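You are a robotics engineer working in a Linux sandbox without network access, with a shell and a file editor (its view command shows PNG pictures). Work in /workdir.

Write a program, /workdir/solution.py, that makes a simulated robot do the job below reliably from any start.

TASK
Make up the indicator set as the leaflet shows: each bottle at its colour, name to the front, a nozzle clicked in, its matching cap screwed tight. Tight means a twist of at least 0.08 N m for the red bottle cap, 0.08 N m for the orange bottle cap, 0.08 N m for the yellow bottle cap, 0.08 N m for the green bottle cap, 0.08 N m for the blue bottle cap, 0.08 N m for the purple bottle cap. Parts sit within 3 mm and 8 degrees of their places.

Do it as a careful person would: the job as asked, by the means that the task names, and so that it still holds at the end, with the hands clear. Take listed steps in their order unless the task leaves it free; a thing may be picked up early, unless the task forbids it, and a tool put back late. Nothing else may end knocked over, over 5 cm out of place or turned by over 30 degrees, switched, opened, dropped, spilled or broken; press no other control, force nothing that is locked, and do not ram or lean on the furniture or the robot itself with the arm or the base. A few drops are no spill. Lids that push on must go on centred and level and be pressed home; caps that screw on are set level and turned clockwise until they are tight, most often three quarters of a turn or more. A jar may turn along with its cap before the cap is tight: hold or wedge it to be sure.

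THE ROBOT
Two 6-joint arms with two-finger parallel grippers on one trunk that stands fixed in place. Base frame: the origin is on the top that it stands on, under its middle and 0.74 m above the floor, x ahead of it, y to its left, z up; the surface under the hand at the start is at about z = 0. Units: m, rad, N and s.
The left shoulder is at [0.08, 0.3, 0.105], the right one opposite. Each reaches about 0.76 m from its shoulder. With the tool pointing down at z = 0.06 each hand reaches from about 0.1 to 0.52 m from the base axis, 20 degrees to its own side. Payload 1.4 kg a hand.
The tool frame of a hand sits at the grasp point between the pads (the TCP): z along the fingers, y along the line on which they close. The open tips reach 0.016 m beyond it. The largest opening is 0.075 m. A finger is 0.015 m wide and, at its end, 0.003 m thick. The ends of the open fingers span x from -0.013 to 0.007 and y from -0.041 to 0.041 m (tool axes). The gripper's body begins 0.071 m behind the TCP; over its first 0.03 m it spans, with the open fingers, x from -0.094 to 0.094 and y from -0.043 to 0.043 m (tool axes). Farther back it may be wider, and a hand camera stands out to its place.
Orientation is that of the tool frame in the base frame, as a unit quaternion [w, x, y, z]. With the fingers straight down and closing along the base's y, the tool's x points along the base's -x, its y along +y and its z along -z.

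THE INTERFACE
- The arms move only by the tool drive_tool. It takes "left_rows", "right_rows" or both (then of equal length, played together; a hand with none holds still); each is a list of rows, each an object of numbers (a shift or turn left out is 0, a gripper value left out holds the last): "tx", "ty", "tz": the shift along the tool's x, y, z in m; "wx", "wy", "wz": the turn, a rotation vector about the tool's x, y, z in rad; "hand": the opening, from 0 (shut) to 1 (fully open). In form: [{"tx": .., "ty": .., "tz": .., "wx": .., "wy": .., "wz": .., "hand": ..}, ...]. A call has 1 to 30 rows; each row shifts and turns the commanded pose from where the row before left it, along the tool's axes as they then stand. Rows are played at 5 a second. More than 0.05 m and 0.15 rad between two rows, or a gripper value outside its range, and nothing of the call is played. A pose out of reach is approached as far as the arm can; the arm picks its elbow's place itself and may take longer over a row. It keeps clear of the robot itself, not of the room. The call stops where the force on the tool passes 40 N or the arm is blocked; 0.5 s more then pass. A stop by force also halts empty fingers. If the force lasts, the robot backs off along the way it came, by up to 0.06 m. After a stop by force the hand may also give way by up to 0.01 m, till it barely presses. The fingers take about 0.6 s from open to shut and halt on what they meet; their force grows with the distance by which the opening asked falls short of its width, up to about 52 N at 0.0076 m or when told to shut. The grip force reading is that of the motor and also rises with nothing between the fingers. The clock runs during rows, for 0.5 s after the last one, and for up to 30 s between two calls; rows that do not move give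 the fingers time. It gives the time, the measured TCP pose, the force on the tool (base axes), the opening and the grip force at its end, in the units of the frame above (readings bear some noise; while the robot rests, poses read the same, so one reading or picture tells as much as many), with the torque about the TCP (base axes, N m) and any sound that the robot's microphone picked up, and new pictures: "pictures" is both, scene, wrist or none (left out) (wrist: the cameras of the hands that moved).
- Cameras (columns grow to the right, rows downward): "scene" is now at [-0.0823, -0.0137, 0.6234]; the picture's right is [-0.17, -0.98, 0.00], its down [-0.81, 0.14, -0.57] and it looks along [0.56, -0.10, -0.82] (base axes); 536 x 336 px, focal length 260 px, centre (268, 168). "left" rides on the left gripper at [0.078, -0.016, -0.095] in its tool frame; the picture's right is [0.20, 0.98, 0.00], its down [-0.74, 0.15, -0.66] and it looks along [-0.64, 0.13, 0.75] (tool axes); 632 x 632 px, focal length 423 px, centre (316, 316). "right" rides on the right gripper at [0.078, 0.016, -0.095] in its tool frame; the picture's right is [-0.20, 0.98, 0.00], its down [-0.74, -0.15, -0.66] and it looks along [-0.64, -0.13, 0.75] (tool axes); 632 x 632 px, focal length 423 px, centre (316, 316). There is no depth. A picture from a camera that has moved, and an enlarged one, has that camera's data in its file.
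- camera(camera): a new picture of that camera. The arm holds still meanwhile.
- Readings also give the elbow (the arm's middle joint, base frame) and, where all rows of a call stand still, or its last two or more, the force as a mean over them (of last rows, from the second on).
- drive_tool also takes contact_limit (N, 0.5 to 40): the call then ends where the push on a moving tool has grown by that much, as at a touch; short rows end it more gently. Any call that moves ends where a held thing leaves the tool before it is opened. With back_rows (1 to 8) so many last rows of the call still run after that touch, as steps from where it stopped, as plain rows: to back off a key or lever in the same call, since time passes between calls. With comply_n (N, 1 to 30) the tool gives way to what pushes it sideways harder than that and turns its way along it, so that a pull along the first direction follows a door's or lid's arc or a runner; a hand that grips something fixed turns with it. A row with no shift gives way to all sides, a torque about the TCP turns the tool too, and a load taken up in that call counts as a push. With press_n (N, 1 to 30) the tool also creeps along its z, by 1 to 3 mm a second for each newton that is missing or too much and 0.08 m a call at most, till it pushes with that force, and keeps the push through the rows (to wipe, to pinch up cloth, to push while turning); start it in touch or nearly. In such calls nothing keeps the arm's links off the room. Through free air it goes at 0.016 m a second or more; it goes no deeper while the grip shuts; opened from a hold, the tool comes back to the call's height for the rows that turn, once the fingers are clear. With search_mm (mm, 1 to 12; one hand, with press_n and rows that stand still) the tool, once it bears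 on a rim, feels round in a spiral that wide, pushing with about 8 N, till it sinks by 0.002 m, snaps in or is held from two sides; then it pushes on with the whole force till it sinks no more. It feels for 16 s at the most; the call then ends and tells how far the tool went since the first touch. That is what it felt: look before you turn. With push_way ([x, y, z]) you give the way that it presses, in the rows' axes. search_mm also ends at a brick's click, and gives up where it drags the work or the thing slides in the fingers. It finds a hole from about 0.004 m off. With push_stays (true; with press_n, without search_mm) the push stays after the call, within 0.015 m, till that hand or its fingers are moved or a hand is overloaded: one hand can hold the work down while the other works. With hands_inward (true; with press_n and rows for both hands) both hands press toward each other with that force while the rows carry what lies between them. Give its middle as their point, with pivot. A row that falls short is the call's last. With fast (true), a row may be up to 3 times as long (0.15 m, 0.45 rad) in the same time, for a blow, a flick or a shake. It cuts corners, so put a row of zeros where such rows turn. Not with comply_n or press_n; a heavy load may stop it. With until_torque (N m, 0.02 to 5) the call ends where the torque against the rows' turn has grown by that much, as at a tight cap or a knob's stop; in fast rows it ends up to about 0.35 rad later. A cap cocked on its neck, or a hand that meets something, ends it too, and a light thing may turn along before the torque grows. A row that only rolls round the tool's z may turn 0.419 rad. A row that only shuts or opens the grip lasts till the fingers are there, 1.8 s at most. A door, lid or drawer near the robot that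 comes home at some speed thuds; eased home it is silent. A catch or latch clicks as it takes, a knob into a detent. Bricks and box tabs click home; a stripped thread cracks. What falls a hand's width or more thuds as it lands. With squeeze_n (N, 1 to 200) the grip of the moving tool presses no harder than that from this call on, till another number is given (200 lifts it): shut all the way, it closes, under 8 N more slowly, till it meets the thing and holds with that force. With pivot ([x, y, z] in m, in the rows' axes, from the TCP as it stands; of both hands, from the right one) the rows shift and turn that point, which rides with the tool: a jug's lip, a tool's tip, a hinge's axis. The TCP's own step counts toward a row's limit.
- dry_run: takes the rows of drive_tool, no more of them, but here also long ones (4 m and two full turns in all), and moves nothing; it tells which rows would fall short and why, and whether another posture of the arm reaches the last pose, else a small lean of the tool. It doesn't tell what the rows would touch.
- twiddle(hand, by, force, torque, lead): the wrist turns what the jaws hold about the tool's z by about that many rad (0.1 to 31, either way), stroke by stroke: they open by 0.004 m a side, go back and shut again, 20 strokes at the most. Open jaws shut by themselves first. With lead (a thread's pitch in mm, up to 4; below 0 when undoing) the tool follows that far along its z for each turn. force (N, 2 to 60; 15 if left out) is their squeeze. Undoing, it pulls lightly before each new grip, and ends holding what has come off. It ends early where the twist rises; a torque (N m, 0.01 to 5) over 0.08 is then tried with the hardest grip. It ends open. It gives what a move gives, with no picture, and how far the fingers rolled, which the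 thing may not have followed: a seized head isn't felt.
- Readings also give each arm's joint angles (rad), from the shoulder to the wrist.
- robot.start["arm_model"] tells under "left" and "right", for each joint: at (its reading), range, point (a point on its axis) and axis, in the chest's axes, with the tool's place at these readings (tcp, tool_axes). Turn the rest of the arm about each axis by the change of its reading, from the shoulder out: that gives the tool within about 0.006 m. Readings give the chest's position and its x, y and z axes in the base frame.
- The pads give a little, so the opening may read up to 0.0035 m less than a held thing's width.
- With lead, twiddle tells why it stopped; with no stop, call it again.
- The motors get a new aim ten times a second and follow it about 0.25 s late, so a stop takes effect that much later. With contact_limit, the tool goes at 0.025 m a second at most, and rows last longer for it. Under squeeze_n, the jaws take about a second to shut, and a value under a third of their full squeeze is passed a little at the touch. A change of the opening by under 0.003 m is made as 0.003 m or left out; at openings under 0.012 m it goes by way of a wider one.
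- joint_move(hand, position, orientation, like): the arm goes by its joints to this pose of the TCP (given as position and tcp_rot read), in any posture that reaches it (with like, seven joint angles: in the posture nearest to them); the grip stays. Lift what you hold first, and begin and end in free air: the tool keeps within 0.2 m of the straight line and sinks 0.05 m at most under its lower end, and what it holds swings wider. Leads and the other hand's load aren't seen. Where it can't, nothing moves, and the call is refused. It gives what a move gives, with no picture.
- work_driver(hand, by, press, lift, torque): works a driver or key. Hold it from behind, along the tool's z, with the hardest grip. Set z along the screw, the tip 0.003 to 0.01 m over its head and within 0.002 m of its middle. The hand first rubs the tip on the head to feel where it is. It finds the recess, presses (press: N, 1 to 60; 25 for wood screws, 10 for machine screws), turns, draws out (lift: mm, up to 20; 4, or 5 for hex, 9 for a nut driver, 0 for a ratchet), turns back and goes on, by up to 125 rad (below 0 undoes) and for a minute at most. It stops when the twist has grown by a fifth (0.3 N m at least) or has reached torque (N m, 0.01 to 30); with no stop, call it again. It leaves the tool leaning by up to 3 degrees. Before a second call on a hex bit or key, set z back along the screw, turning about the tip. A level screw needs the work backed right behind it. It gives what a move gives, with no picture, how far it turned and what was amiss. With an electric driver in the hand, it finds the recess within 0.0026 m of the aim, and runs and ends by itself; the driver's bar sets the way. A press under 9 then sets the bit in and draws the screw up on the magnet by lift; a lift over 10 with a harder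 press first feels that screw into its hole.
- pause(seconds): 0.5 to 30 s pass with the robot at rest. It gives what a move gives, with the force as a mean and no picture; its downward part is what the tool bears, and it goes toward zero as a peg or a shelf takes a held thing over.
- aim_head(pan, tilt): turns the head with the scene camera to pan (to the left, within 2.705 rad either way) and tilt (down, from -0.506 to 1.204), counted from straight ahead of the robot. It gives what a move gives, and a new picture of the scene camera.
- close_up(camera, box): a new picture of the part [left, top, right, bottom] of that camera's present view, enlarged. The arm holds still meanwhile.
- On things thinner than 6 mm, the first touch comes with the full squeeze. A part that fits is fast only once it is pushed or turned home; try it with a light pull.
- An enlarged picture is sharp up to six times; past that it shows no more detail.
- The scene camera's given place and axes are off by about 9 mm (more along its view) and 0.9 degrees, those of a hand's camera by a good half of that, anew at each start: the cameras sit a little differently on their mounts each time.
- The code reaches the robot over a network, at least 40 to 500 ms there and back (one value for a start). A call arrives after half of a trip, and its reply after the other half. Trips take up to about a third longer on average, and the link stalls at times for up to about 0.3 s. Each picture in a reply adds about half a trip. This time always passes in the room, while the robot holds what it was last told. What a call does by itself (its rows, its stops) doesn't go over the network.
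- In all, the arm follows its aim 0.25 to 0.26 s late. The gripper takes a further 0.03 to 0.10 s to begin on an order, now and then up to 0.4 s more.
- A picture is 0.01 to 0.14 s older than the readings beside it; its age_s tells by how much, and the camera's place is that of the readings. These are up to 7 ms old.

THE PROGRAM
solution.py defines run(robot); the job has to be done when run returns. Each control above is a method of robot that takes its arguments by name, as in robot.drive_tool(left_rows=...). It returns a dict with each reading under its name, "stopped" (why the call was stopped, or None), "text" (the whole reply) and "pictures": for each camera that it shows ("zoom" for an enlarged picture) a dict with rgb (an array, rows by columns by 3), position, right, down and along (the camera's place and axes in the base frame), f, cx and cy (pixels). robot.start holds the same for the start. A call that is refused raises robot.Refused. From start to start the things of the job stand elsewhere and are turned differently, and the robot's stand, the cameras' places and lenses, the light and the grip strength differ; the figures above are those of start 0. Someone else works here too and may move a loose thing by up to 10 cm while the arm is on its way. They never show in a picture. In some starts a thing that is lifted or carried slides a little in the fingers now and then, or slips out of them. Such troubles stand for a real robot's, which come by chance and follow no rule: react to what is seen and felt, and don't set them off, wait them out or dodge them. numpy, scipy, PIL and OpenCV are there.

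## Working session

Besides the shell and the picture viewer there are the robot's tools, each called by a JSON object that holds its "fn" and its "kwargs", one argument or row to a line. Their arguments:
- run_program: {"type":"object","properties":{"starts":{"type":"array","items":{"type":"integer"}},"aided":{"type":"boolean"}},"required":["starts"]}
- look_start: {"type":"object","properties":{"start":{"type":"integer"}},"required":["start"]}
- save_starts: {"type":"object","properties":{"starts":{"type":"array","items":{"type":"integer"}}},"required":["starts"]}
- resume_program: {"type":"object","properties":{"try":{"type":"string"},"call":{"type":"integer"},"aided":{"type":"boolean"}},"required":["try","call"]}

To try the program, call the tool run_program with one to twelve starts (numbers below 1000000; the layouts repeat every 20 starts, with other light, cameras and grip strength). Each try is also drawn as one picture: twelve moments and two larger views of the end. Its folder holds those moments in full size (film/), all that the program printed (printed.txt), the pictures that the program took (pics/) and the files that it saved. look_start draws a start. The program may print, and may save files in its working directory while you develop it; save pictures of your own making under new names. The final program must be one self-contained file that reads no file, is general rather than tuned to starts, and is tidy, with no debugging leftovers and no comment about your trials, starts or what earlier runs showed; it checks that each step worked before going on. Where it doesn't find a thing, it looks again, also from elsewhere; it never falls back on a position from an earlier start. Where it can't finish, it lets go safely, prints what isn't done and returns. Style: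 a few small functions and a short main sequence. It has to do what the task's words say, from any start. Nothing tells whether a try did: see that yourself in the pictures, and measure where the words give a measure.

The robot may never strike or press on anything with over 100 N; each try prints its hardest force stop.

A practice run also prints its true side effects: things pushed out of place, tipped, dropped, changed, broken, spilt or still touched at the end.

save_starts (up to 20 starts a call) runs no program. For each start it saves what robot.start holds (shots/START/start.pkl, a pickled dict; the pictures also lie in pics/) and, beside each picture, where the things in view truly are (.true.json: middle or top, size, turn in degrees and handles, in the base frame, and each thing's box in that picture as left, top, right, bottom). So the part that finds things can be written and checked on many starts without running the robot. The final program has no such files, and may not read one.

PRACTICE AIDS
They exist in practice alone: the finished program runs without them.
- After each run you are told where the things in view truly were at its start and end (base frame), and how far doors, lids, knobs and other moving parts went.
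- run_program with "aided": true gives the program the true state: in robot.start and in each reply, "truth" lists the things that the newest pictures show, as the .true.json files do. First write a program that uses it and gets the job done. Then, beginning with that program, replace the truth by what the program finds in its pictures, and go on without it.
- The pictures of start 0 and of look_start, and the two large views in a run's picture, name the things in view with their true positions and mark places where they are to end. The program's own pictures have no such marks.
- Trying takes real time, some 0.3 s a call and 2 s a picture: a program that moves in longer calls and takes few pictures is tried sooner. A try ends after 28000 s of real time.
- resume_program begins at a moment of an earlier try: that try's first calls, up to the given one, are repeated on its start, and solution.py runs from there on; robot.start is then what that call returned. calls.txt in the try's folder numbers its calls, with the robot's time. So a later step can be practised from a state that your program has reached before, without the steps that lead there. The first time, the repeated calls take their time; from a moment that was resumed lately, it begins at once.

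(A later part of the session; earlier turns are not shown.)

```bash
cd /workdir && cat src/f_bench.py src/g_look.py
```

```text
# ---------------------------------------------------------------- the bench and the things on it

@dataclass(eq=False)
class Thing:
    kind: str
    colour: str = None
    pose: np.ndarray = None  # None while its place is not known
    last_seen: np.ndarray = None
    sharpness: float = 0.0  # pixels per m in the picture that gave the pose
    placed: bool = False  # at its place in the set
    done: bool = False  # and there for good: clicked in or screwed tight
    tries: int = 0
    turned: float = 0.0  # how far a cap has been screwed on
    searched: bool = False  # looked for everywhere in vain
    faces: np.ndarray = field(default_factory=lambda: np.zeros(4))  # the evidence for a bottle's name on each

    def __str__(self):
        return " ".join(filter(None, (self.colour, self.kind)))

    def lose(self):
        if self.pose is not None:
            self.last_seen, self.pose, self.searched = at(self.pose) * [1, 1, 0], None, False
        self.placed = self.done = False

    def weigh_faces(self, evidence):
        """Take in more evidence for a bottle's name on each face, and turn its pose to suit the likeliest."""
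        faces = 0.7 * self.faces + evidence
        self.pose, self.faces = self.pose @ turn(2, faces.argmax() * np.pi / 2), np.roll(faces, -faces.argmax())

    def pieces(self, sunk=False):
        return shape(self.kind, self.colour)[sunk and self.kind in ("bottle", "nozzle"):]

    def bodies(self):
        if self.kind == "rack":
            return [apply(self.pose, box([-50, 28], [-198, 198], [0, 22]))]
        return [apply(self.pose, piece.corners) for piece in self.pieces()]

    def middle(self, pose=None):
        return at((self.pose if pose is None else pose) @ shift(z=HEIGHT.get(self.kind, 0) / 2))


def standing(T):
    return lean(T) < 45 * DEG


def is_sunk(T):
    """Whether a part at T stands in a hole."""
    return bool(standing(T) and T[2, 3] > 2 * MM)


def lying(kind, x, y, bearing):
    """The pose of a part on its side, with its middle over (x, y)."""
    return shift(x, y, WIDTH[kind] / 2) @ turn(2, bearing) @ turn(1, np.pi / 2) @ shift(z=-HEIGHT[kind] / 2)


def attitudes(kind, x, y):
    """The poses in which a thing may rest round a point of the table."""
    bearings = np.arange(0, 360, {"block": 4, "bottle": 15}.get(kind, 20)) * DEG
    upright = shift(x, y) @ turn(2, bearings[:{"block": 45, "bottle": 6}.get(kind, 1)])
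    return list(upright) + (list(lying(kind, x, y, bearings)) if kind in WIDTH else [])


def blobs(view, thing):
    """The points of the table over which the view shows a patch of the thing's colour, the plainest first."""
    image = view.feature(max(thing.pieces(), key=lambda piece: piece.weight).feature)
    if thing.kind == "nozzle":
        size = int(0.03 * view.f / view.pose[2, 3]) | 1
        image = cv2.morphologyEx(image, cv2.MORPH_TOPHAT, np.ones((size, size))) / 2
    mask = cv2.morphologyEx(((image > 0.5) * view.open).astype(np.uint8), cv2.MORPH_OPEN, np.ones((3, 3)))
    _, labels, stats, centres = cv2.connectedComponentsWithStats(mask)
    points = view.on_level(centres[1:], min(HEIGHT.get(thing.kind, 0.03) / 2, 0.035))
    areas = stats[1:, 4] * (np.linalg.norm(points - at(view.pose), axis=1) / view.f) ** 2
    strengths = np.bincount(labels.ravel(), image.ravel())[1:] / stats[1:, 4]
    least = {"block": 2000, "nozzle": 60}.get(thing.kind, 150) * MM ** 2
    return [points[i] for i in np.argsort(-np.minimum(areas, 3 * least) * strengths)
            if areas[i] > least and view.pixels_per_m(shift(*points[i])) > 800]


def on_faces(view, T, heights):
    """For each face of a bottle at T, the pixels at these heights (mm) that the view shows well."""
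    for F in T @ turn(2, np.arange(4) * np.pi / 2):
        points = apply(F, box([-16], np.linspace(-9, 9, 7), heights))
        facing = unit(at(view.pose) - points.mean(0)) @ -F[:3, 0]
        uv = view.project(points)
        yield uv[(sample(view.open, uv) > 0.99) & (facing > max(0.2, 300 / view.pixels_per_m(F)))]


def read_faces(view, T):
    """For each face of a bottle at T: above 0 where the view shows the name on it, below where it shows none."""
    pale = [sample(view.feature("hsv"), uv)[:, 1] < 0.33 for uv in on_faces(view, T, np.linspace(28, 43, 6))]
    return np.array([np.clip((p.mean() - 0.35) / 0.3, -1, 1) * len(p) / 42 if len(p) > 20 else 0 for p in pale])


def wears(view, T, colour):
    """Whether a bottle at T shows a sleeve of this colour."""
    uv = np.vstack(list(on_faces(view, T, [21, 23, 30, 36, 42, 48])))
    vivid = sample(view.feature("hsv"), uv)[:, 1] > 0.33
    return vivid.sum() > 4 and sample(view.feature(colour), uv[vivid]).mean() > 0.5


class Bench:
    """The robot, and what is known of the things before it."""

    def __init__(self, robot):
        self.robot = robot
        self.arms = [Arm(self, side) for side in SIDE]
        for arm in self.arms:
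            arm.take_readings(robot.start)
        self.rack, self.leaflet, self.block = Thing("rack", done=True), Thing("leaflet"), Thing("block")
        self.bottles = [Thing("bottle", colour) for colour in COLOURS]
        self.caps = [Thing("cap", colour) for colour in COLOURS]
        self.nozzles = [Thing("nozzle") for _ in COLOURS]
        self.parts = self.bottles + self.caps + self.nozzles
        self.things = [self.rack, self.leaflet, self.block] + self.parts
        self.overview, self.head_correction = robot.start["pictures"]["scene"], np.eye(4)
        self.block_shift = np.zeros(3)  # how far the robot has slid the block
        self.clicks = 0

    def call(self, control, **arguments):
        try:
            reply = getattr(self.robot, control)(**arguments)
        except self.robot.Refused as refusal:
            raise Failure(f"the robot refused a call: {refusal}") from refusal
        if "left_position" in reply:
            for arm in self.arms:
                arm.take_readings(reply)
        self.clicks += any(sound in str(reply.get("heard")) for sound in ("snap", "click"))
        return reply

    def loose(self):
        held = [arm.load for arm in self.arms]
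        return [thing for thing in [self.block] + self.parts if not thing.placed and thing not in held]

    def obstacles(self, arm, besides=None):
        held = [other.load for other in self.arms]
        return [(t.kind, t.pose) for t in self.things if t.pose is not None and t is not besides and t not in held] \
            + [("pole", np.eye(4))] + [("arm foot", arm_base(side)) for side in SIDE] \
            + [("parked arm", arm_base(other.side)) for other in self.arms if arm not in (other, None)]

    def place(self, kind, i):
        """Where a part is to end, at the rack's i-th colour."""
        return self.rack.pose @ shift(0, (2.5 - i) * SOCKET_PITCH, SOCKET_FLOOR + SEAT[kind])

    def seats(self, kind):
        """The poses in which a loose part may sit in a hole or on a neck."""
        free = [i for i in range(6) if kind in WIDTH and self.bottles[i].placed != (kind == "bottle")]
        seats = [self.place(kind, i) @ shift(z=RESTING[kind]) for i in free]
        if kind == "nozzle" and self.block.pose is not None:
            seats[:0] = self.block.pose @ shift(0, (2.5 - np.arange(6)) * HOLE_PITCH, BLOCK_TOP - STEM)
        return seats

    def on_bench(self, point):
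        x, y, _ = at(inv(self.rack.pose) @ shift(*point))
        return point[0] > 0.03 and x < 0.45 and abs(y) < 0.6

    def head_view(self, picture):
        view = View(picture, picture_pose(picture) @ self.head_correction)
        return view.without([body for arm in self.arms for body in arm.bodies()])

    def view_of(self, thing, T, view):
        """The view without what stands before this thing at T."""
        eye, middle = at(view.pose), thing.middle(T)
        far = np.linalg.norm(middle - eye) - 0.006 if thing.kind in WIDTH else np.inf
        before = [part for part in self.parts if part.pose is not None and np.linalg.norm(part.middle() - eye) < far]
        ahead = np.array([[[*middle[:2], 0, 0]], [[*(middle + 5 * MM * unit(eye - middle))[:2], 0, 0]]])
        for slab in (self.rack, self.block):
            if slab.pose is not None and T[2, 3] < 0.02:
                gaps = clearance(ahead, [(slab.kind, slab.pose)], 0.1, table=False)
                before += [slab] * int(0 < gaps[1] < gaps[0])
        return view.without([body for other in before if other is not thing for body in other.bodies()])

    def sight_rack(self, arm, view):
        """Calibrate an arm on the rack, if its camera's view shows enough of it."""
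        pieces, T, doubt, tool = self.rack.pieces(), self.rack.pose, arm.doubt, arm.tool
        view = self.view_of(self.rack, T, view)
        tags = view.project(apply(T, np.array([piece.corners.mean(0) for piece in pieces[:6]])))
        if sample(view.open, tags).sum() < 1.5 or view.pixels_per_m(T) < 900:
            return
        shifts, turns = doubt / MM / 2, doubt / MM / 8
        if doubt > 0.004:
            poses = [T @ turn(2, a * turns * DEG) @ shift(z=z * doubt) for a in np.linspace(-1.5, 1.5, 7)
                     for z in (-0.4, 0, 0.4)]
            T, _ = search(pieces[:6], poses, view, doubt * 1.3, 0.004)
            T = fit(pieces[:6], T, [view], spread_in(tool, T, 8, 4), 8 * MM).pose
            shifts, turns = 8, 4
        found = fit(pieces, T, [view], spread_in(tool, T, shifts, turns), 3 * MM)
        if found.score > 0.55 and found.shown > 0.12:
            S = spread(shifts, turns)
            arm.calibrate(self.rack.pose @ inv(found.pose) @ tool, S @ inv(found.information + np.eye(6)) @ S)

    def trace(self, thing, view, poses, radius):
        """Fit a thing that rests in one of the poses, within the radius. The camera's height may be off."""
        view, pieces = self.view_of(thing, poses[0], view), thing.pieces(is_sunk(poses[0]))
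        step = np.clip(radius / 5, 1.5 * MM, 3 * MM if thing.kind == "nozzle" else 5 * MM)
        fits = []
        for group in filter(None, ([T for T in poses if standing(T)], [T for T in poses if not standing(T)])):
            T, _ = search(pieces, group, view, radius, step)
            middle = thing.middle(T)
            sight = (middle - at(view.pose)) / (middle - at(view.pose))[2]
            if view.pixels_per_m(T) > 1800:
                T, _ = search(pieces, shift(*np.outer(sight, [0, -0.005, 0.005])) @ T, view, 1.5 * step, step / 2)
            found = fit(pieces, T, [view], spread_in(shift(*thing.middle(T)), T, [5, 5, 3], [0, 0, 12]), 1.5 * step)
            found.pose = shift(*sight * (middle - thing.middle(found.pose))[2]) @ found.pose
            fits.append(found)
        return max(fits, key=lambda found: found.score)

    def note(self, thing, view, found):
        """Take over a fitted pose, unless a much sharper picture has given nearly the same."""
        sharpness = view.pixels_per_m(found.pose) * found.shown
        moved = np.inf if thing.pose is None else apart(thing.pose, found.pose)
        if moved > 0.02:
            thing.faces = np.zeros(4)
        if moved > 0.008 or sharpness > 0.7 * thing.sharpness:
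            thing.pose, thing.sharpness = found.pose, sharpness
        if thing.kind == "bottle":
            thing.weigh_faces(read_faces(self.view_of(thing, found.pose, view), found.pose))
        for other in self.loose():
            if other.pose is not None and other is not thing and self.block not in (thing, other) \
                    and np.linalg.norm((other.middle() - thing.middle())[:2]) < WIDTH[thing.kind] * 0.75:
                other.lose()

    def confirm(self, thing, view):
        """Whether the view shows the thing at its place. One that plainly is not there is lost."""
        if thing.pose is None or view.pixels_per_m(thing.pose) < 800 \
                or not sample(view.open, view.project(np.vstack(thing.bodies() + [thing.middle()]))).any():
            return False
        if thing is self.block:  # its long edges would leave a search free to slide it
            found = fit(thing.pieces(), thing.pose, [self.view_of(thing, thing.pose, view)],
                        spread([4, 4, 0], [0, 0, 2]), 8 * MM)
        else:
            found = self.trace(thing, view, [thing.pose], 0.012)
        if found.score > 0.7 - 0.22 * found.shown and found.shown > 0.4:
            self.note(thing, view, found)
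            return True
        if found.score < 0.35 and found.shown > 0.8 and view.pixels_per_m(thing.pose) > 0.6 * thing.sharpness:
            thing.lose()
        return False

    def detect(self, thing, view):
        """Look for a thing wherever the view shows nothing known that is as large as it."""
        known = [t for t in self.things if t is not thing and t.pose is not None
                 and (t.placed or WIDTH.get(t.kind, 1) >= WIDTH.get(thing.kind, 1))]
        spots = blobs(view.without([body for t in known for body in t.bodies()], 5), thing)
        radius = {"block": 0.05, "bottle": 0.024}.get(thing.kind, 0.012)
        places = [(attitudes(thing.kind, *spot[:2]), radius) for spot in spots if self.on_bench(spot)
                  and (thing.pose is None or np.linalg.norm(spot - thing.middle()) < 0.15)][:4]
        places[:0] = [([T], 0.004) for T in self.seats(thing.kind)
                      if all(apart(T, t.pose) > 0.015 or t.kind != thing.kind for t in known)]
        for poses, radius in places:
            if view.pixels_per_m(poses[0]) > 800:
                found = self.trace(thing, view, poses, radius)
                if thing is self.block:  # its long edges leave it free to slide
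                    found = self.trace(thing, view, found.pose @ shift(y=np.arange(-0.12, 0.121, 0.008)), 0.005)
                if found.score > (0.8 if thing.kind == "cap" else 0.68) and found.shown > 0.45 \
                        and found.score * found.shown > 0.42 \
                        and (thing.kind != "bottle" or wears(view, found.pose, thing.colour)):
                    thing.lose()
                    self.note(thing, view, found)
                    return True
        return False

    def observe(self, view):
        """Bring the loose things' places up to date. Gives those that the view shows."""
        seen = [thing for thing in self.loose() if self.confirm(thing, view)]
        for thing in self.loose():
            if thing not in seen and (thing.pose is None or thing.kind != "nozzle"):
                if self.detect(thing, view):
                    seen.append(thing)
                elif thing.kind == "nozzle":
                    break
        return [thing for thing in seen if thing.pose is not None]


# ---------------------------------------------------------------- looking round

def look_from(arm, tools, costs):
    """Look from the cheapest of the tool poses that the arm can get to."""
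    for i in np.argsort(costs)[:4]:
        if np.isfinite(costs[i]):
            with suppress(NoWay):
                arm.travel(arm.joints_for(tools[i]), OPEN)
                return arm.look()
    raise NoWay(f"the {arm.side} arm finds no place to look from")


def look_at(bench, point, liking=lambda eyes: RANDOM.uniform(0, 0.6, len(eyes))):
    """Look at a point with the better placed hand; liking rates the ways from the point to the camera."""
    offers = []
    for arm in bench.arms:
        tools, costs = arm.viewpoints(point)
        eyes = at(tools @ arm.mount) - point
        way = np.linalg.norm(arm.joints_for(tools) - arm.q, axis=1)
        costs = costs + 3 * np.linalg.norm(eyes, axis=1) + 0.2 * np.nan_to_num(way) - liking(unit(eyes))
        offers.append((arm, tools, costs + RANDOM.uniform(0, 0.1, len(costs))))
    return look_from(*min(offers, key=lambda offer: offer[2].min()))


def zoom_on(bench, corners):
    """An enlarged view of the scene camera that takes in the corners; None if they are out of its picture."""
    for arm in bench.arms:
        arm.park()
    size = np.array(bench.overview["rgb"].shape[1::-1])
    uv = View(bench.overview, picture_pose(bench.overview) @ bench.head_correction).project(corners)
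    low, high = np.clip(uv.min(0), 0, size).astype(int), np.clip(uv.max(0), 0, size).astype(int)
    if (high - low).min() > 20:
        reply = bench.call("close_up", camera="scene", box=[*low.tolist(), *high.tolist()])
        return bench.head_view(reply["pictures"]["zoom"])


def views_of_bench(bench, likely_place):
    """Views over the whole bench, nearest to the likely place first: from the head, then twice from the hands."""
    def nearest_first(xs, ys):
        spots = [at(bench.rack.pose @ shift(x, y)) for x in xs for y in ys]
        while spots:
            yield spots.pop(np.argmin([np.linalg.norm(spot - likely_place()) for spot in spots]))

    for spot in nearest_first((-0.08, 0.13), (-0.3, 0, 0.3)):
        view = zoom_on(bench, spot + box([-130, 130], [-175, 175], [0, 60]))
        if view:
            yield view
    for _ in range(2):
        for spot in nearest_first((-0.1, 0.04, 0.18), np.arange(-0.45, 0.46, 0.15)):
            with suppress(NoWay):
                yield look_at(bench, spot)


def survey(bench):
    """Look round until the places of all loose things are known, or there is nowhere left to look."""
    def missing():
        return [thing for thing in bench.loose() if thing.pose is None and not thing.searched]

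    def likely_place():
        thing = missing()[0]
        side = {"bottle": 0.35, "cap": -0.4}.get(thing.kind, 0)
        return at(bench.rack.pose @ shift(0.05, side)) if thing.last_seen is None else thing.last_seen

    for _ in range(2):
        if missing() and missing()[0].last_seen is not None:
            with suppress(NoWay):
                bench.observe(look_at(bench, likely_place()))
    views = views_of_bench(bench, likely_place)
    while missing() and (view := next(views, None)):
        bench.observe(view)
    for thing in missing():
        thing.searched = True


def find_rack(bench):
    """Find the rack with the scene camera, turning the head if need be, and correct that camera's pose on it."""
    pieces = bench.rack.pieces()
    for pan in (0, 0.35, -0.35, None):
        view = View(bench.overview, picture_pose(bench.overview))
        T, _ = search(pieces[:6], [shift(0.25, -0.05) @ turn(2, a * DEG) for a in range(-8, 9, 4)], view, 0.22, 0.007)
        T = fit(pieces[:6], T, [view], spread([10, 10, 0], [0, 0, 3]), 10 * MM).pose
        found = fit(pieces, T, [view], spread_in(view.pose, T, 6, 0.6), 4 * MM)
        if found.score > 0.6:
            bench.rack.pose, bench.head_correction = T, inv(view.pose) @ T @ inv(found.pose) @ view.pose
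            return
        if pan is not None:
            bench.overview = bench.call("aim_head", pan=pan, tilt=0.95)["pictures"]["scene"]
    raise Failure("the rack is not to be seen")


def find_leaflet(bench):
    view, pieces = bench.head_view(bench.overview), bench.leaflet.pieces()
    poses = [bench.rack.pose @ shift(0.2, y) @ turn(2, a * DEG) @ LEAFLET_LEAN
             for a in range(-20, 21, 4) for y in (-0.1, 0.1)]
    T, _ = search(pieces, poses, view, 0.13, 0.008)
    bench.leaflet.pose = fit(pieces, T, [view], spread_in(shift(*at(T)), T, [10, 10, 2], [0, 0.3, 3]), 10 * MM).pose


def find_mount(arm):
    """Raise an arm to its parked posture, and learn where its camera sits from the fingers in its pictures."""
    pictures = [arm.bench.robot.start["pictures"][arm.side]]
    arm.swing(np.minimum(arm.q + [0, -0.1, 0, 0.1, 0, 0], JOINT_HIGH - 0.05))
    for roll in (0, 0.8, -0.8):
        arm.swing(PARKED + [0, 0, 0, 0, 0, roll], OPEN)
        pictures.append(arm.rest(pictures="wrist")["pictures"][arm.side])
        found = fit_mount(arm.side, pictures[-2:], arm.opening)
        if found.score > 0.6:
            arm.mount = found.pose
            return
    raise Failure(f"the {arm.side} hand's camera does not see its fingers")


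def calibrate(bench, arm):
    """Learn what an arm's readings miss, from views of the rack."""
    near = min((at(bench.place("bottle", i)) for i in range(1, 5)), key=lambda p: abs(p[1] - 0.08 * SIDE[arm.side]))
    for roll, slant, along in [(0, 10, 0), (50, 0, 0), (95, 15, 0), (10, 30, 0.1), (-50, 0, 0), (-95, 15, 0.03),
                               (-20, 0, 0.05), (30, 20, 0), (0, 0, 0), (-40, 20, 0), (70, 10, 0.05)]:
        tools, costs = arm.viewpoints(near - [0.02, along * SIDE[arm.side], -0.02])
        off = abs(arm.joints_for(tools)[:, 5] - roll * DEG) + abs(np.pi - lean(tools) - slant * DEG)
        with suppress(NoWay):
            look_from(arm, tools, 0.3 * costs + np.nan_to_num(off))
        if len(arm.sightings) >= 7:
            break
    if len(arm.sightings) < 4:
        raise Failure(f"the {arm.side} hand's camera does not see the rack well enough")


def get_ready(bench):
    find_rack(bench)
    find_leaflet(bench)
    for arm in bench.arms:
        find_mount(arm)
    for view in itertools.islice(views_of_bench(bench, lambda: at(bench.rack.pose)), 6):
        bench.observe(view)
    for arm in bench.arms[::-1]:
        calibrate(bench, arm)
```

```bash
cd /workdir && cat src/h_carry.py
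```

```text
# ---------------------------------------------------------------- picking and carrying

# The point of the pads (tool frame) that meets a part, and the part's height there.
PAD = {"bottle": (-0.004, 0, 0.006), "nozzle": (0, 0, 0.013), "cap": (0, 0, 0.009)}
GRIP_HEIGHT = {"bottle": 0.043, "nozzle": 0.0128, "cap": 0.013}
SQUEEZE = {"bottle": 25, "nozzle": 35, "cap": 30, "block": 15}
SPARE = 0.016  # how much wider than a part the fingers open
UP = shift(z=0.06)
SLANTS = np.unique(np.outer([-1, 1], [0, 10, 20, 30, 40, 50, 55, 60, 75, 90, 110])) * DEG


def grips(kind, slants=SLANTS):
    """Tool poses in a part's frame, slanted about the line on which the fingers close."""
    slanted = shift(z=GRIP_HEIGHT[kind]) @ turn(1, slants) @ DOWN @ shift(*-np.array(PAD[kind]))
    return (turn(2, np.arange(4 if kind == "bottle" else 1) * np.pi / 2)[:, None] @ slanted).reshape(-1, 4, 4)


def best_tools(arm, part, poses, choices, margin=0.0025):
    """For each pose of a part and each grip, the least effort and its tool pose; round parts may be spun."""
    spins = turn(2, np.arange(1 if part.kind == "bottle" else 24) * 15 * DEG)
    tools = poses[:, None, None] @ (spins @ choices[:, None])
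    opening, obstacles = WIDTH[part.kind] + SPARE, arm.bench.obstacles(arm, part)
    costs = arm.effort(tools, opening, obstacles, margin)
    fine = np.isfinite(costs)
    costs[fine] += 0.5 * arm.effort(UP @ tools[fine], opening, obstacles, 3 * margin)
    if is_sunk(poses[0]):  # a slanted wrist gives way under a push; a camera on the rack's near side sees the most
        slant = np.pi - lean(tools)
        costs += np.where(slant < 33 * DEG, 2 * slant ** 2, np.inf) + 0.2 * tools[..., :3, 0] @ arm.bench.rack.pose[:3, 0]
    best = costs.argmin(-1)[..., None]
    return np.take_along_axis(costs, best, -1)[..., 0], np.take_along_axis(tools, best[..., None, None], 2)[:, :, 0]


def free_spots(bench, part, goal, laid, count=16):
    """Poses on clear stretches of the table, on a part's way to its goal, in which it can be stood or laid."""
    points = np.array([(x, y, 0.01, MM) for x in np.arange(0.1, 0.47, 0.03) for y in np.arange(-0.45, 0.46, 0.03)])
    gaps = clearance(points[:, None], bench.obstacles(None, part), 0.09, table=False)
    detour = sum(np.linalg.norm(points[:, :2] - at(T)[:2], axis=1) for T in (part.pose, goal))
    cost, poses = np.where(gaps > 0.045, detour - 3 * gaps, np.inf), []
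    turns = turn(2, np.arange(0, 360, 30) * DEG)
    attitudes = list(turns if part.kind == "bottle" else turns[:1])
    if laid:
        attitudes += list(turns @ lying(part.kind, 0, 0, 0))
    if laid and part.kind != "bottle":
        attitudes += list(shift(z=0.002) @ turns @ turn(1, 15 * DEG))
    for _ in range(count):
        if np.isfinite(cost.min()):
            x, y = points[cost.argmin(), :2]
            cost[np.linalg.norm(points[:, :2] - [x, y], axis=1) < 0.055] = np.inf
            poses += list(shift(x, y) @ attitudes)
    return np.array(poses)


def at_rest(T):
    """How parts that are let go at T come to rest: one with a lean rocks back onto its foot."""
    return np.where(standing(T)[..., None, None], shift(T[..., 0, 3], T[..., 1, 3]) @ turn(2, heading(T[..., 0])), T)


@dataclass
class Plan:
    cost: float
    arm: Arm
    tool: np.ndarray  # where to grip
    spot: np.ndarray = None  # where to put the part down for another grip, if it cannot go straight to its goal


def plan_carry(bench, part, goal, detours=True):
    """The first leg of the easiest way to get a part to its goal."""
    def offers(poses):
        """Costs and tool poses, by arm, pose and grip."""
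        return map(np.array, zip(*(best_tools(arm, part, poses, grips(part.kind)) for arm in bench.arms)))

    (start, tools), (end, _) = offers(part.pose[None]), offers(goal[None])
    onward, spots = end, []
    if detours and (start + end).min() > 3:
        spots = free_spots(bench, part, goal, not standing(part.pose))
        (stops, _), index = offers(spots), np.arange(len(spots))
        restarts = stops[:, np.where(standing(spots), np.maximum.accumulate(index * (lean(spots) < DEG)), index)]
        for _ in range(3):
            remaining = (restarts + onward.min(1, keepdims=True)).min((0, 2))
            onward = np.concatenate([end, stops + 1 + remaining[:, None]], 1)
    total = start + onward
    side, spot, grip = np.unravel_index(total.argmin(), total.shape)
    return Plan(total.min(), bench.arms[side], tools[side, 0, grip], spots[spot - 1] if spot else None)


def holds(arm, kind):
    return -0.004 < arm.opening - WIDTH[kind] < 0.003


def aim(bench, arm, part, tool, opening):
    """Go above a loose part and look at it afresh. Gives the tool pose that grips it as it now lies."""
    grip = inv(part.pose) @ tool
    arm.travel(arm.joints_for(UP @ tool), opening)
    if part not in bench.observe(arm.look()):
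        part.lose()
        raise Failure(f"the {part} is not where it was")
    change, tool = untwist(inv(tool) @ part.pose @ grip), part.pose @ grip
    if np.linalg.norm(change[:3]) > 0.015 or np.linalg.norm(change[3:]) > 20 * DEG \
            or np.isinf(arm.effort(tool[None], opening, bench.obstacles(arm, part), 0)[0]):
        raise Failure(f"the {part} lies otherwise than it seemed")
    return tool


def fingertips(arm, tool):
    """The height of the fingers' lowest corner, with the tool at this pose."""
    return apply(tool, np.vstack([piece.corners for piece in finger_pieces(arm.opening)]))[:, 2].min()


def feel_table(arm, part, tool):
    """Touch the table with the fingers open round a part. That tells the hand's true height, and so how far off the
    part was when the camera saw it from above. Gives the tool pose that grips it."""
    sight = part.middle() - at(arm.tool @ arm.mount)
    if not arm.slide(shift(z=-0.035) @ tool, 0.025, contact_limit=4)["stopped"]:
        return tool
    error = fingertips(arm, arm.tool)
    if abs(error) > 0.012:
        raise Failure(f"the fingers have met something on their way to the {part}")
    arm.correction = shift(z=-error) @ arm.correction
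    change = shift(*(sight[:2] * error / sight[2]))
    part.pose = change @ part.pose
    if part.kind == "nozzle" and not standing(part.pose):  # the fingertips have to get well under its middle
        change = shift(z=min(MM - fingertips(arm, tool), 0)) @ change
    return change @ tool


def close_in(arm, part, tool):
    """Go down from above until the open fingers are round a part, and shut them. Gives the tool pose aimed at."""
    arm.settle(UP @ tool, 0.003)
    height, obstacles = fingertips(arm, tool), arm.bench.obstacles(arm, part)
    if height < 0.012 and arm.gaps(arm.joints_for(shift(z=-height) @ tool)[None], arm.opening, obstacles)[0] > 0:
        tool = feel_table(arm, part, tool)
    elif arm.slide(tool, 0.025, contact_limit=8)["stopped"] and arm.tool[2, 3] > tool[2, 3] + 0.005:
        raise Failure(f"the fingers have met something on their way to the {part}")
    arm.settle(tool, 0.001)
    if apart(arm.tool, tool) > (0.004 if part.kind == "nozzle" else 0.008):
        raise Failure(f"the fingers cannot get to the {part}")
    arm.rest(opening=0, squeeze_n=SQUEEZE[part.kind])
    return tool


def release(arm):
    """Open the fingers and draw them straight up."""
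    arm.load = None
    arm.rest(opening=arm.opening + SPARE)
    arm.slide(UP @ arm.tool, 0.08)


def pick(bench, arm, part, tool):
    """Grip a loose part and lift it."""
    tool = close_in(arm, part, aim(bench, arm, part, tool, WIDTH[part.kind] + SPARE))
    if not holds(arm, part.kind):
        part.lose()
        raise Failure(f"the grip on the {part} has missed")
    arm.load, arm.hold = part, shift(*at(inv(tool) @ arm.tool) * -np.array([1, 0, 1])) @ inv(tool) @ part.pose
    arm.slide(UP @ tool, 0.06)


def ways_out(bench, part, count=8):
    """Shifts over the table after which a part is easier to grip, each with its half way, and their costs."""
    bearing, length = np.reshape(np.meshgrid(np.arange(0, 360, 15) * DEG, [0.03, 0.06, 0.09]), (2, -1))
    ways = np.array([shift(k * length * np.cos(bearing), k * length * np.sin(bearing), MM) for k in (0.2, 0.6, 1)])
    balls = balls_at(np.concatenate([np.eye(4)[None], *ways]) @ part.pose, np.array(PART_BALLS[part.kind]) * MM)
    gaps = clearance(balls, bench.obstacles(None, part), 0.06, table=False)
    now, gaps = gaps[0], gaps[1:].reshape(3, -1)
    efforts = [best_tools(arm, part, ways[-1] @ part.pose, grips(part.kind))[0].min(1) for arm in bench.arms]
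    costs = np.minimum(np.min(efforts, 0), 5) - 30 * gaps[-1] + 5 * length + 300 * np.maximum(now - gaps, 0).max(0)
    best = np.argsort(costs)[:count]
    return ways[1:, best], costs[best]


def draw_clear(bench, part):
    """Pinch a part that lies too near to something else, any way round, and draw it into the open."""
    corners, bearings, offers = np.vstack(part.bodies()), np.arange(0, 360, 15) * DEG, []
    ways, worth = ways_out(bench, part)
    heights = np.array([0, max(corners[:, 2].max() - 0.007 - part.middle()[2], 0)])
    for arm, frame in itertools.product(bench.arms, shift(*part.middle()) @ turn(2, bearings)):
        across = apply(inv(frame), corners)[:, 1]
        opening, obstacles = np.ptp(across) + SPARE / 2, bench.obstacles(arm, part)
        pinches = frame @ shift(0, across.min() + np.ptp(across) / 2, heights)
        tools = (pinches[:, None] @ turn(1, SLANTS[7:-7]) @ DOWN @ shift(*-np.array(PAD[part.kind]))).reshape(-1, 4, 4)
        costs = arm.effort(np.array([tools, UP @ tools]), opening, obstacles, MM).sum(0) + 2 * worth[:, None]
        if np.isfinite(costs.min()):
            costs += arm.effort(ways[:, :, None] @ tools, opening, obstacles, MM).mean(0)
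        way, tool = np.unravel_index(costs.argmin(), costs.shape)
        offers.append((costs.min() if opening < OPEN else np.inf, arm, tools[tool], opening, ways[-1, way]))
    cost, arm, tool, opening, way = min(offers, key=lambda offer: offer[0])
    if np.isinf(cost):
        raise NoWay(f"the {part} cannot be gripped where it is")
    close_in(arm, part, aim(bench, arm, part, tool, opening))
    arm.slide(way @ arm.tool, 0.025, contact_limit=8)
    release(arm)
    part.pose = way @ part.pose
    part.lose()


def way_for_block(bench, part, riders):
    """The shift of the block that gives most room to a part right beside it; None if there is no call for one."""
    block, points = bench.block, box(np.linspace(-20, 20, 5), np.linspace(-135, 135, 28), [8])
    bearing, length = np.reshape(np.meshgrid(np.arange(0, 360, 15) * DEG, [0.02, 0.037]), (2, -1))
    ways = np.c_[length * np.cos(bearing), length * np.sin(bearing), 0 * length] - bench.block_shift
    balls = balls_at(shift(*np.multiply.outer(ways, np.linspace(0, 1, 4)).swapaxes(0, 1)) @ block.pose,
                     np.insert(points, 3, 0, axis=1))
    others = [(kind, pose) for kind, pose in bench.obstacles(None, part) if all(pose is not t.pose for t in riders)]
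    room = clearance(balls, [(part.kind, part.pose)], 0.05, table=False)
    rest = clearance(balls, others, 0.02, table=False)
    gain = room[:, -1] - room[:, 0] - 3 * sum(gaps[:, 0] - gaps.min(1) for gaps in (room, rest))
    if room[0, 0] < 0.015 and gain.max() > 0.008:
        return shift(*ways[gain.argmax()])


def slide_block(bench, part):
    """Slide the block a little along the table if it is in the way of a part. Whether it has been tried."""
    block = bench.block
    if block.pose is None or is_sunk(part.pose):
        return False
    riders = [block] + [t for t in bench.nozzles if t.pose is not None and is_sunk(t.pose) and t.pose[2, 3] < BLOCK_TOP]
    way = way_for_block(bench, part, riders)
    if way is None:
        return False
    tools = (block.pose @ shift(0, np.arange(-2, 3) * HOLE_PITCH, 0.02))[:, None] @ turn(2, np.array([-90, 90]) * DEG)
    tools = (tools.reshape(-1, 1, 4, 4) @ turn(1, np.array([-20, 0, 20]) * DEG) @ DOWN).reshape(-1, 4, 4)
    costs = np.array([arm.effort(np.array([UP @ tools, tools, way @ tools]), 0.06, bench.obstacles(arm, block), MM)
                      for arm in bench.arms]).sum(1) + 3 * apart(tools, block.pose)
    side, best = np.unravel_index(costs.argmin(), costs.shape)
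    if np.isinf(costs.min()):
        return False
    arm = bench.arms[side]
    arm.travel(arm.joints_for(UP @ tools[best]), 0.06)
    arm.look()
    close_in(arm, block, tools[best])
    before = arm.tool
    if abs(arm.opening - 0.039) < 0.004:
        arm.slide(way @ before, 0.025, contact_limit=10)
    moved = (at(arm.tool) - at(before)) * [1, 1, 0]
    release(arm)
    bench.block_shift += moved
    for thing in riders:
        thing.pose, thing.sharpness = shift(*moved) @ thing.pose, 0
    bench.observe(arm.look())
    return True


def measure_hold(arm, view):
    """Find how the part sits in the fingers; it may have slid or swung."""
    part, tool = arm.load, arm.tool
    pieces = shape("nozzle", "shaded") if part.kind == "nozzle" else part.pieces()
    pads = tool @ shift(*PAD[part.kind])
    best = Fit(None, -1, 0)
    for slides, swings in [([0], [0]), (np.arange(0, 13, 3), np.arange(-24, 25, 6))]:
        poses = [shift(z=-slide * MM) @ pads @ turn(1, swing * DEG) @ inv(pads) @ part.pose
                 for slide in slides for swing in swings]
        T, _ = search(pieces, poses, view, 0, 0.002)
        found = fit(pieces, T, [view], spread_in(pads, T, [1.5, 0.5, 2.5], [1, 4, 1]), 3 * MM)
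        if found.score > best.score + 0.15:
            best = found
        if best.score > 0.75:
            break
    if best.score > 0.6:
        part.pose, arm.hold = best.pose, inv(tool) @ best.pose


def bring(arm, goal):
    """Carry the part to above its goal. Gives the view from there, and the goal, spun to suit the arm."""
    part = arm.load
    for _ in range(3):
        hold = arm.hold
        costs, tools = best_tools(arm, part, goal[None], inv(hold)[None], MM)
        if np.isinf(costs[0, 0]):
            raise NoWay(f"the {part} cannot be taken to its place as it is held")
        arm.travel(arm.joints_for(UP @ tools[0, 0]))
        view = arm.look()
        if part.kind != "nozzle" or lean(hold) > 145 * DEG:  # held askew, its outline tells too little
            measure_hold(arm, view)
        if lean(inv(hold) @ arm.hold) < 6 * DEG:
            break
    return view, tools[0, 0] @ hold


def lower(arm, goal, height, tolerance):
    """Line the held part up this high over its goal, and lower it until it touches."""
    T = goal @ inv(arm.hold)
    arm.settle(shift(z=arm.tool[2, 3] - T[2, 3]) @ T, 0.003)
    if not arm.slide(shift(z=height + MM) @ T, 0.025, contact_limit=5)["stopped"]:
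        arm.settle(shift(z=height) @ T, tolerance)
        arm.slide(shift(z=-0.006) @ T, 0.015, contact_limit=5)


def put_down(bench, arm, spot, slack=0.008):
    part = arm.load
    view, spot = bring(arm, spot)
    bench.observe(view)
    lower(arm, spot, 0.008, 0.003)
    if part.pose[2, 3] > spot[2, 3] + slack:
        raise Failure(f"the {part} cannot be got down to the table")
    release(arm)
    part.pose, part.sharpness = at_rest(shift(*(at(part.pose) - at(spot)) * [1, 1, 0]) @ spot), 0


def back_off(arm, outward):
    """Raise a hand over the bottles, and move it this far away from its own shoulder."""
    if arm.shut and not arm.load:
        arm.rest(opening=arm.opening + SPARE)
    if arm.tool[2, 3] < CRUISE + 0.04 or outward:
        away = outward * unit((at(arm.tool) - at(arm_base(arm.side)))[:2])
        arm.slide(shift(*away, max(CRUISE + 0.05 - arm.tool[2, 3], 0)) @ arm.tool, 0.06)


def set_aside(bench, arm, tilt):
    """Put the held part down on the nearest clear spot, tilted by this much more if it must be."""
    part = arm.load
    spots = shift(z=abs(tilt) * 0.02) @ free_spots(bench, part, part.pose, True, 30) @ turn(1, tilt)
    costs, _ = best_tools(arm, part, spots, inv(arm.hold)[None])
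    put_down(bench, arm, spots[(costs[:, 0] + 4 * apart(spots, arm.tool) + 2 * lean(spots)).argmin()], 0.02)


def recover(bench):
    """After a step that has failed: get the hands clear, and put down what they hold."""
    for arm in bench.arms:
        for outward, tilt in ((0, 0), (0.02, 0), (0.02, 0.3), (0.04, -0.3), (0.02, 0.6), (0.02, -0.6)):
            with suppress(Failure):
                back_off(arm, outward)
                if arm.load:
                    set_aside(bench, arm, tilt)
                break
        if arm.load:
            raise Failure(f"the {arm.load} cannot be put down")


def read_name(bench, bottle):
    """Look round a bottle until it is known which face bears its name."""
    for _ in range(5):
        if bottle.pose is None or bottle.faces[0] > 0.3 or (bottle.faces[1:] < -0.3).all():
            return
        normals = -(bottle.pose @ turn(2, np.flatnonzero(bottle.faces > -0.3) * np.pi / 2))[:, :3, 0]
        bench.observe(look_at(bench, bottle.middle(), lambda eyes: 3 * ramp(eyes @ normals.T, 0.2, 0.45).sum(1)))


def fetch(bench, part, goal):
    """Get a part into a hand that can take it to its goal, by way of the table if need be. Gives that arm."""
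    for _ in range(7):
        survey(bench)
        if part.kind == "bottle":
            read_name(bench, part)
        if part.pose is None:
            raise Failure(f"the {part} is not to be found")
        if slide_block(bench, part):
            continue
        plan = plan_carry(bench, part, goal)
        if np.isinf(plan.cost):
            draw_clear(bench, part)
            continue
        pick(bench, plan.arm, part, plan.tool)
        if plan.spot is None:
            return plan.arm
        put_down(bench, plan.arm, plan.spot)
    raise Failure(f"the {part} cannot be got to its place")
```

```bash
cd /workdir && cat src/i_steps.py src/z_main.py; cat dev/build.sh dev/exp14.py
```

```text
# ---------------------------------------------------------------- the leaflet's steps

# How far above its final place a part meets the rim that it has to enter, and below what height it is surely in.
ENTRY = {"bottle": RACK_TOP - SOCKET_FLOOR, "nozzle": STEM, "cap": 0.012}
INSIDE = {"bottle": 0.005, "nozzle": -STEM, "cap": 0.0095}
SEATING_FORCE = {"bottle": 8, "nozzle": 25, "cap": 5}
TWIST, TURN_STEP = 0.2, 7.5 * DEG  # N m on a cap, well over what makes it tight; its turn from row to row


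def rise_of(bench, part, view):
    """How far above its place the view shows a part: infinite if it is askew or not there, None if hidden."""
    view, pieces = bench.view_of(part, part.pose, view), part.pieces(True)
    T, _ = search(pieces, shift(z=np.arange(0, 11, 2) * MM) @ part.pose, view, 0, 2 * MM)
    found = fit(pieces, T, [view], spread([0.8, 0.8, 3], [3, 3, 3]), 3 * MM)
    if found.shown > 0.4:
        return (at(found.pose) - at(part.pose))[2] if found.score > 0.45 and lean(found.pose) < 8 * DEG else np.inf


def feel_in(bench, arm, goal, reach):
    """Lower the held part to its place, feeling this far (mm) round for the way in. Whether it has gone in."""
    part, clicks = arm.load, bench.clicks
    lower(arm, goal, ENTRY[part.kind] + 0.005, 0.0009)
    touched = part.pose[2, 3] - goal[2, 3]
    if bench.clicks == clicks and touched > INSIDE[part.kind]:
        arm.rest(2, search_mm=reach, **arm.pressing(SEATING_FORCE[part.kind]))
    return bench.clicks > clicks or -0.008 < part.pose[2, 3] - goal[2, 3] < max(INSIDE[part.kind], touched - 0.003)


def set_in(bench, part, goal):
    """Fetch a part and set it into or onto its place. Gives the arm that has done it."""
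    arm = fetch(bench, part, goal)
    for reach in (4, 7, 7):
        _, goal = bring(arm, goal)
        if not holds(arm, part.kind):
            raise Failure(f"the {part} has slid in the fingers")
        if feel_in(bench, arm, goal, reach):
            release(arm)
            part.pose, part.placed = goal, True
            return arm
        arm.slide(UP @ goal @ inv(arm.hold), 0.04)
    raise Failure(f"the {part} does not go into its place")


def take_hold(arm, part, tool):
    """Grip a part at its place in the set."""
    arm.travel(arm.joints_for(UP @ tool), WIDTH[part.kind] + SPARE)
    arm.look()
    close_in(arm, part, tool)
    if not holds(arm, part.kind):
        part.lose()
        raise Failure(f"the {part} is not in its place")


def rack_bottle(bench, i):
    bottle = bench.bottles[i]
    arm = set_in(bench, bottle, bench.place("bottle", i))
    bottle.done = (rise_of(bench, bottle, arm.look()) or 0) < 0.006
    if not bottle.done:
        bottle.lose()
        raise Failure(f"the {bottle} does not stand in its socket")


def share_out_nozzles(bench):
    """Give each open bottle a nozzle, so that as many as can be go straight from their places."""
    def cost(nozzle, goal):
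        if nozzle.pose is None:
            return 20
        return min(plan_carry(bench, nozzle, goal, False).cost, 6) - 9 * (apart(nozzle.pose, goal) < 0.015)

    wanted = [i for i, nozzle in enumerate(bench.nozzles) if not nozzle.placed]
    loose = [bench.nozzles[i] for i in wanted]
    costs = [[cost(nozzle, bench.place("nozzle", i)) - 0.1 * i * nozzle.tries for nozzle in loose] for i in wanted]
    for i, k in zip(wanted, linear_sum_assignment(costs)[1]):
        bench.nozzles[i] = loose[k]


def press_home(bench, nozzle):
    """Push on a nozzle that is in its neck but has not clicked, with a higher grip. Whether it is home."""
    offers = [(arm, *best_tools(arm, nozzle, nozzle.pose[None], grips("nozzle", SLANTS[8:-8]))) for arm in bench.arms]
    arm, costs, tools = min(offers, key=lambda offer: offer[1].min())
    if np.isinf(costs.min()):
        raise NoWay("there is no room to push the nozzle home")
    take_hold(arm, nozzle, shift(z=0.004) @ tools[0, costs.argmin()])
    clicks = bench.clicks
    arm.rest(2, search_mm=3, **arm.pressing(30))
    release(arm)
    return bench.clicks > clicks or (rise_of(bench, nozzle, arm.look()) or np.inf) < 0.003


def fit_nozzle(bench, i):
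    goal, clicks = bench.place("nozzle", i), bench.clicks
    if not bench.nozzles[i].placed:
        survey(bench)
        share_out_nozzles(bench)
    nozzle = bench.nozzles[i]
    if nozzle.pose is None or apart(nozzle.pose, goal) > 0.015:
        set_in(bench, nozzle, goal)
    nozzle.pose, nozzle.placed = goal, True
    nozzle.done = bench.clicks > clicks or press_home(bench, nozzle)
    if not nozzle.done:
        nozzle.lose()
        raise Failure("the nozzle has not clicked in")


def longest_stroke(bench, cap, way):
    """The arm that can turn a cap the farthest in one grip (way 1 is clockwise), and that stroke's tool poses."""
    offers, opening = [], WIDTH["cap"] + SPARE
    for arm, grip in itertools.product(bench.arms, grips("cap", SLANTS[8:-8])):
        tools = shift(z=2 * MM) @ cap.pose @ turn(2, -way * np.arange(96) * TURN_STEP) @ grip
        costs = arm.effort(tools, opening, bench.obstacles(arm, cap), 0.003)
        costs[joint_room(arm.joints_for(tools)) < 0.1] = np.inf
        for start in np.flatnonzero(np.isfinite(arm.effort(UP @ tools[:48], opening, bench.obstacles(arm, cap), 0.008))):
            run = list(itertools.takewhile(np.isfinite, costs[start:start + 31]))
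            if len(run) > 5:
                gain = len(run) - 6 * np.mean(run) - 3 * apart(arm.tool, cap.pose)
                offers.append((gain, arm, tools[start:start + len(run)]))
    if not offers:
        raise NoWay(f"there is no room to turn the {cap}")
    return max(offers, key=lambda offer: offer[0])[1:]


def stroke(arm, tools):
    """Turn the gripped cap along the tool poses until it resists. Gives the pose reached, and whether it resists."""
    level = shift(z=arm.tool[2, 3] - tools[0, 2, 3])
    reply = arm.drive([arm.reading_for(level @ T) for T in tools[1:]], until_torque=TWIST, **arm.pressing(3))
    reached = np.linalg.norm(tools[:, :3, :3] - arm.tool[:3, :3], axis=(1, 2)).argmin()
    return reached, "torque" in (reply["stopped"] or "")


def turn_cap(bench, cap, angle):
    """Turn a cap clockwise, stroke by stroke, by the angle or until it also resists a fresh grip.
    Gives whether it has resisted, and the view of it afterwards."""
    arm, tools = longest_stroke(bench, cap, np.sign(angle))
    take_hold(arm, cap, tools[0])
    left, resisted = abs(angle), False
    while True:
        reached, resists = stroke(arm, tools)
        left -= max(reached, 4) * TURN_STEP
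        cap.turned += np.sign(angle) * reached * TURN_STEP
        arm.rest(opening=WIDTH["cap"] + SPARE)
        arm.drive([arm.reading_for(T) for T in tools[reached::-1][:30]])
        tight = resisted and resists and reached <= 3
        if tight or left < 0:
            arm.slide(UP @ tools[0], 0.08)
            return tight, arm.look()
        resisted = resists
        arm.settle(tools[0], 0.001)
        arm.rest(opening=0, squeeze_n=SQUEEZE["cap"])


def screw_cap(bench, i):
    cap = bench.caps[i]
    if not cap.placed:
        set_in(bench, cap, bench.place("cap", i))
        cap.turned = 0
    tight, view = turn_cap(bench, cap, 8 * np.pi)
    cap.done = tight and (cap.turned > 3 * np.pi or (rise_of(bench, cap, view) or np.inf) < 0.002)
    if not cap.done and cap.tries % 2:  # it is cocked: undo it, to set it on afresh
        turn_cap(bench, cap, -min(cap.turned, 4 * np.pi) - np.pi / 2)
        cap.lose()
    if not cap.done:
        raise Failure(f"the {cap} has not screwed down")


def check_bottles(bench):
    """Look the rack over from the head. A bottle that is missing, or faces the wrong way, is to be done again."""
    view = zoom_on(bench, apply(bench.rack.pose, box([-50, 30], [-190, 190], [0, 120])))
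    rack = bench.rack.pose
    found = fit(bench.rack.pieces(), rack, [bench.view_of(bench.rack, rack, view)], spread_in(view.pose, rack, 3, 0.3))
    view.pose = rack @ inv(found.pose) @ view.pose
    for bottle, nozzle in zip(bench.bottles, bench.nozzles):
        if not bottle.done or nozzle.placed:
            continue
        if rise_of(bench, bottle, view) == np.inf and not wears(view, bottle.pose, bottle.colour):
            bottle.lose()
        elif read_faces(bench.view_of(bottle, bottle.pose, view), bottle.pose)[0] < -0.5:
            bottle.placed = bottle.done = False
            bottle.weigh_faces([-3, 0, 0, 0])


def work_through(bench, step, parts, bases):
    """Do a step at each colour whose base is ready, trying again where it fails."""
    for part in parts:
        part.searched = False
    for _ in range(5):
        wanted = [i for i in range(6) if bases[i].done and not parts[i].done]
        for i in wanted:
            try:
                step(bench, i)
            except Failure as failure:
                print(f"Trouble at {COLOURS[i]}: {failure}.")
                parts[i].tries += 1
                for arm in bench.arms:
                    arm.shunned += [arm.q] * bool(arm.tool[2, 3] < 0.17)
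                recover(bench)
        if wanted and not all(nozzle.placed for nozzle in bench.nozzles):
            with suppress(Failure):
                check_bottles(bench)


def finish(bench):
    """Let go of what is still held, get the hands clear and tell what is not done."""
    for arm in bench.arms:
        with suppress(Failure):
            if arm.load:
                arm.slide(shift(z=-arm.load.pose[2, 3]) @ arm.tool, 0.025, contact_limit=4)
                release(arm)
        with suppress(Failure):
            arm.park()
    undone = [f"{colour} {part.kind}" for parts in (bench.bottles, bench.nozzles, bench.caps)
              for colour, part in zip(COLOURS, parts) if not part.done]
    print("Not done: " + ", ".join(undone) + "." if undone else "The indicator set is made up.")


def run(robot):
    bench = Bench(robot)
    try:
        get_ready(bench)
        for _ in range(2):
            work_through(bench, rack_bottle, bench.bottles, [bench.rack] * 6)
            work_through(bench, fit_nozzle, bench.nozzles, bench.bottles)
            work_through(bench, screw_cap, bench.caps, bench.nozzles)
    except Failure as failure:
        print(f"Cannot go on: {failure}.")
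    finish(bench)
#!/bin/sh
# build.sh [experiment file]
cd /workdir; cat src/*.py dev/hooks.py $1 > solution.py; python3 -m py_compile solution.py && wc -l solution.py


# drops in mid-carry
_D = dict(armed=False, count={}, rng=None)
_bring0 = bring
def bring(arm, goal):
    if _D['rng'] is None: _D['rng'] = np.random.default_rng(int(abs(arm.bench.robot.start['pictures']['scene']['position'][0]) * 1e6))
    k = arm.load.kind; c = _D['count'][k] = _D['count'].get(k, 0) + 1
    _D['armed'] = c in DROPS[k]
    return _bring0(arm, goal)
_call0 = Bench.call
def _dcall(self, control, **a):
    if _D['armed'] and control == 'drive_tool':
        key = next(k for k in a if 'rows' in k); rows = a[key]
        if len(rows) > 3:
            _D['armed'] = False; k = int(_D['rng'].uniform(0.2, 1) * len(rows))
            rows = rows[:k + 3][:24]; rows[min(k, len(rows) - 1)]['hand'] = 0.65
            a[key] = rows + [{'tx': 0}, {'tx': 0}, {'hand': 0}, {'tx': 0}, {'tx': 0}]
            L('DROP', self.arms[key[0] == 'r'].load, 'row', k)
    return _call0(self, control, **a)
Bench.call = _dcall
DROPS = dict(bottle=(2, 5, 8, 11), nozzle=(2, 5, 9), cap=(2, 5, 8))
```

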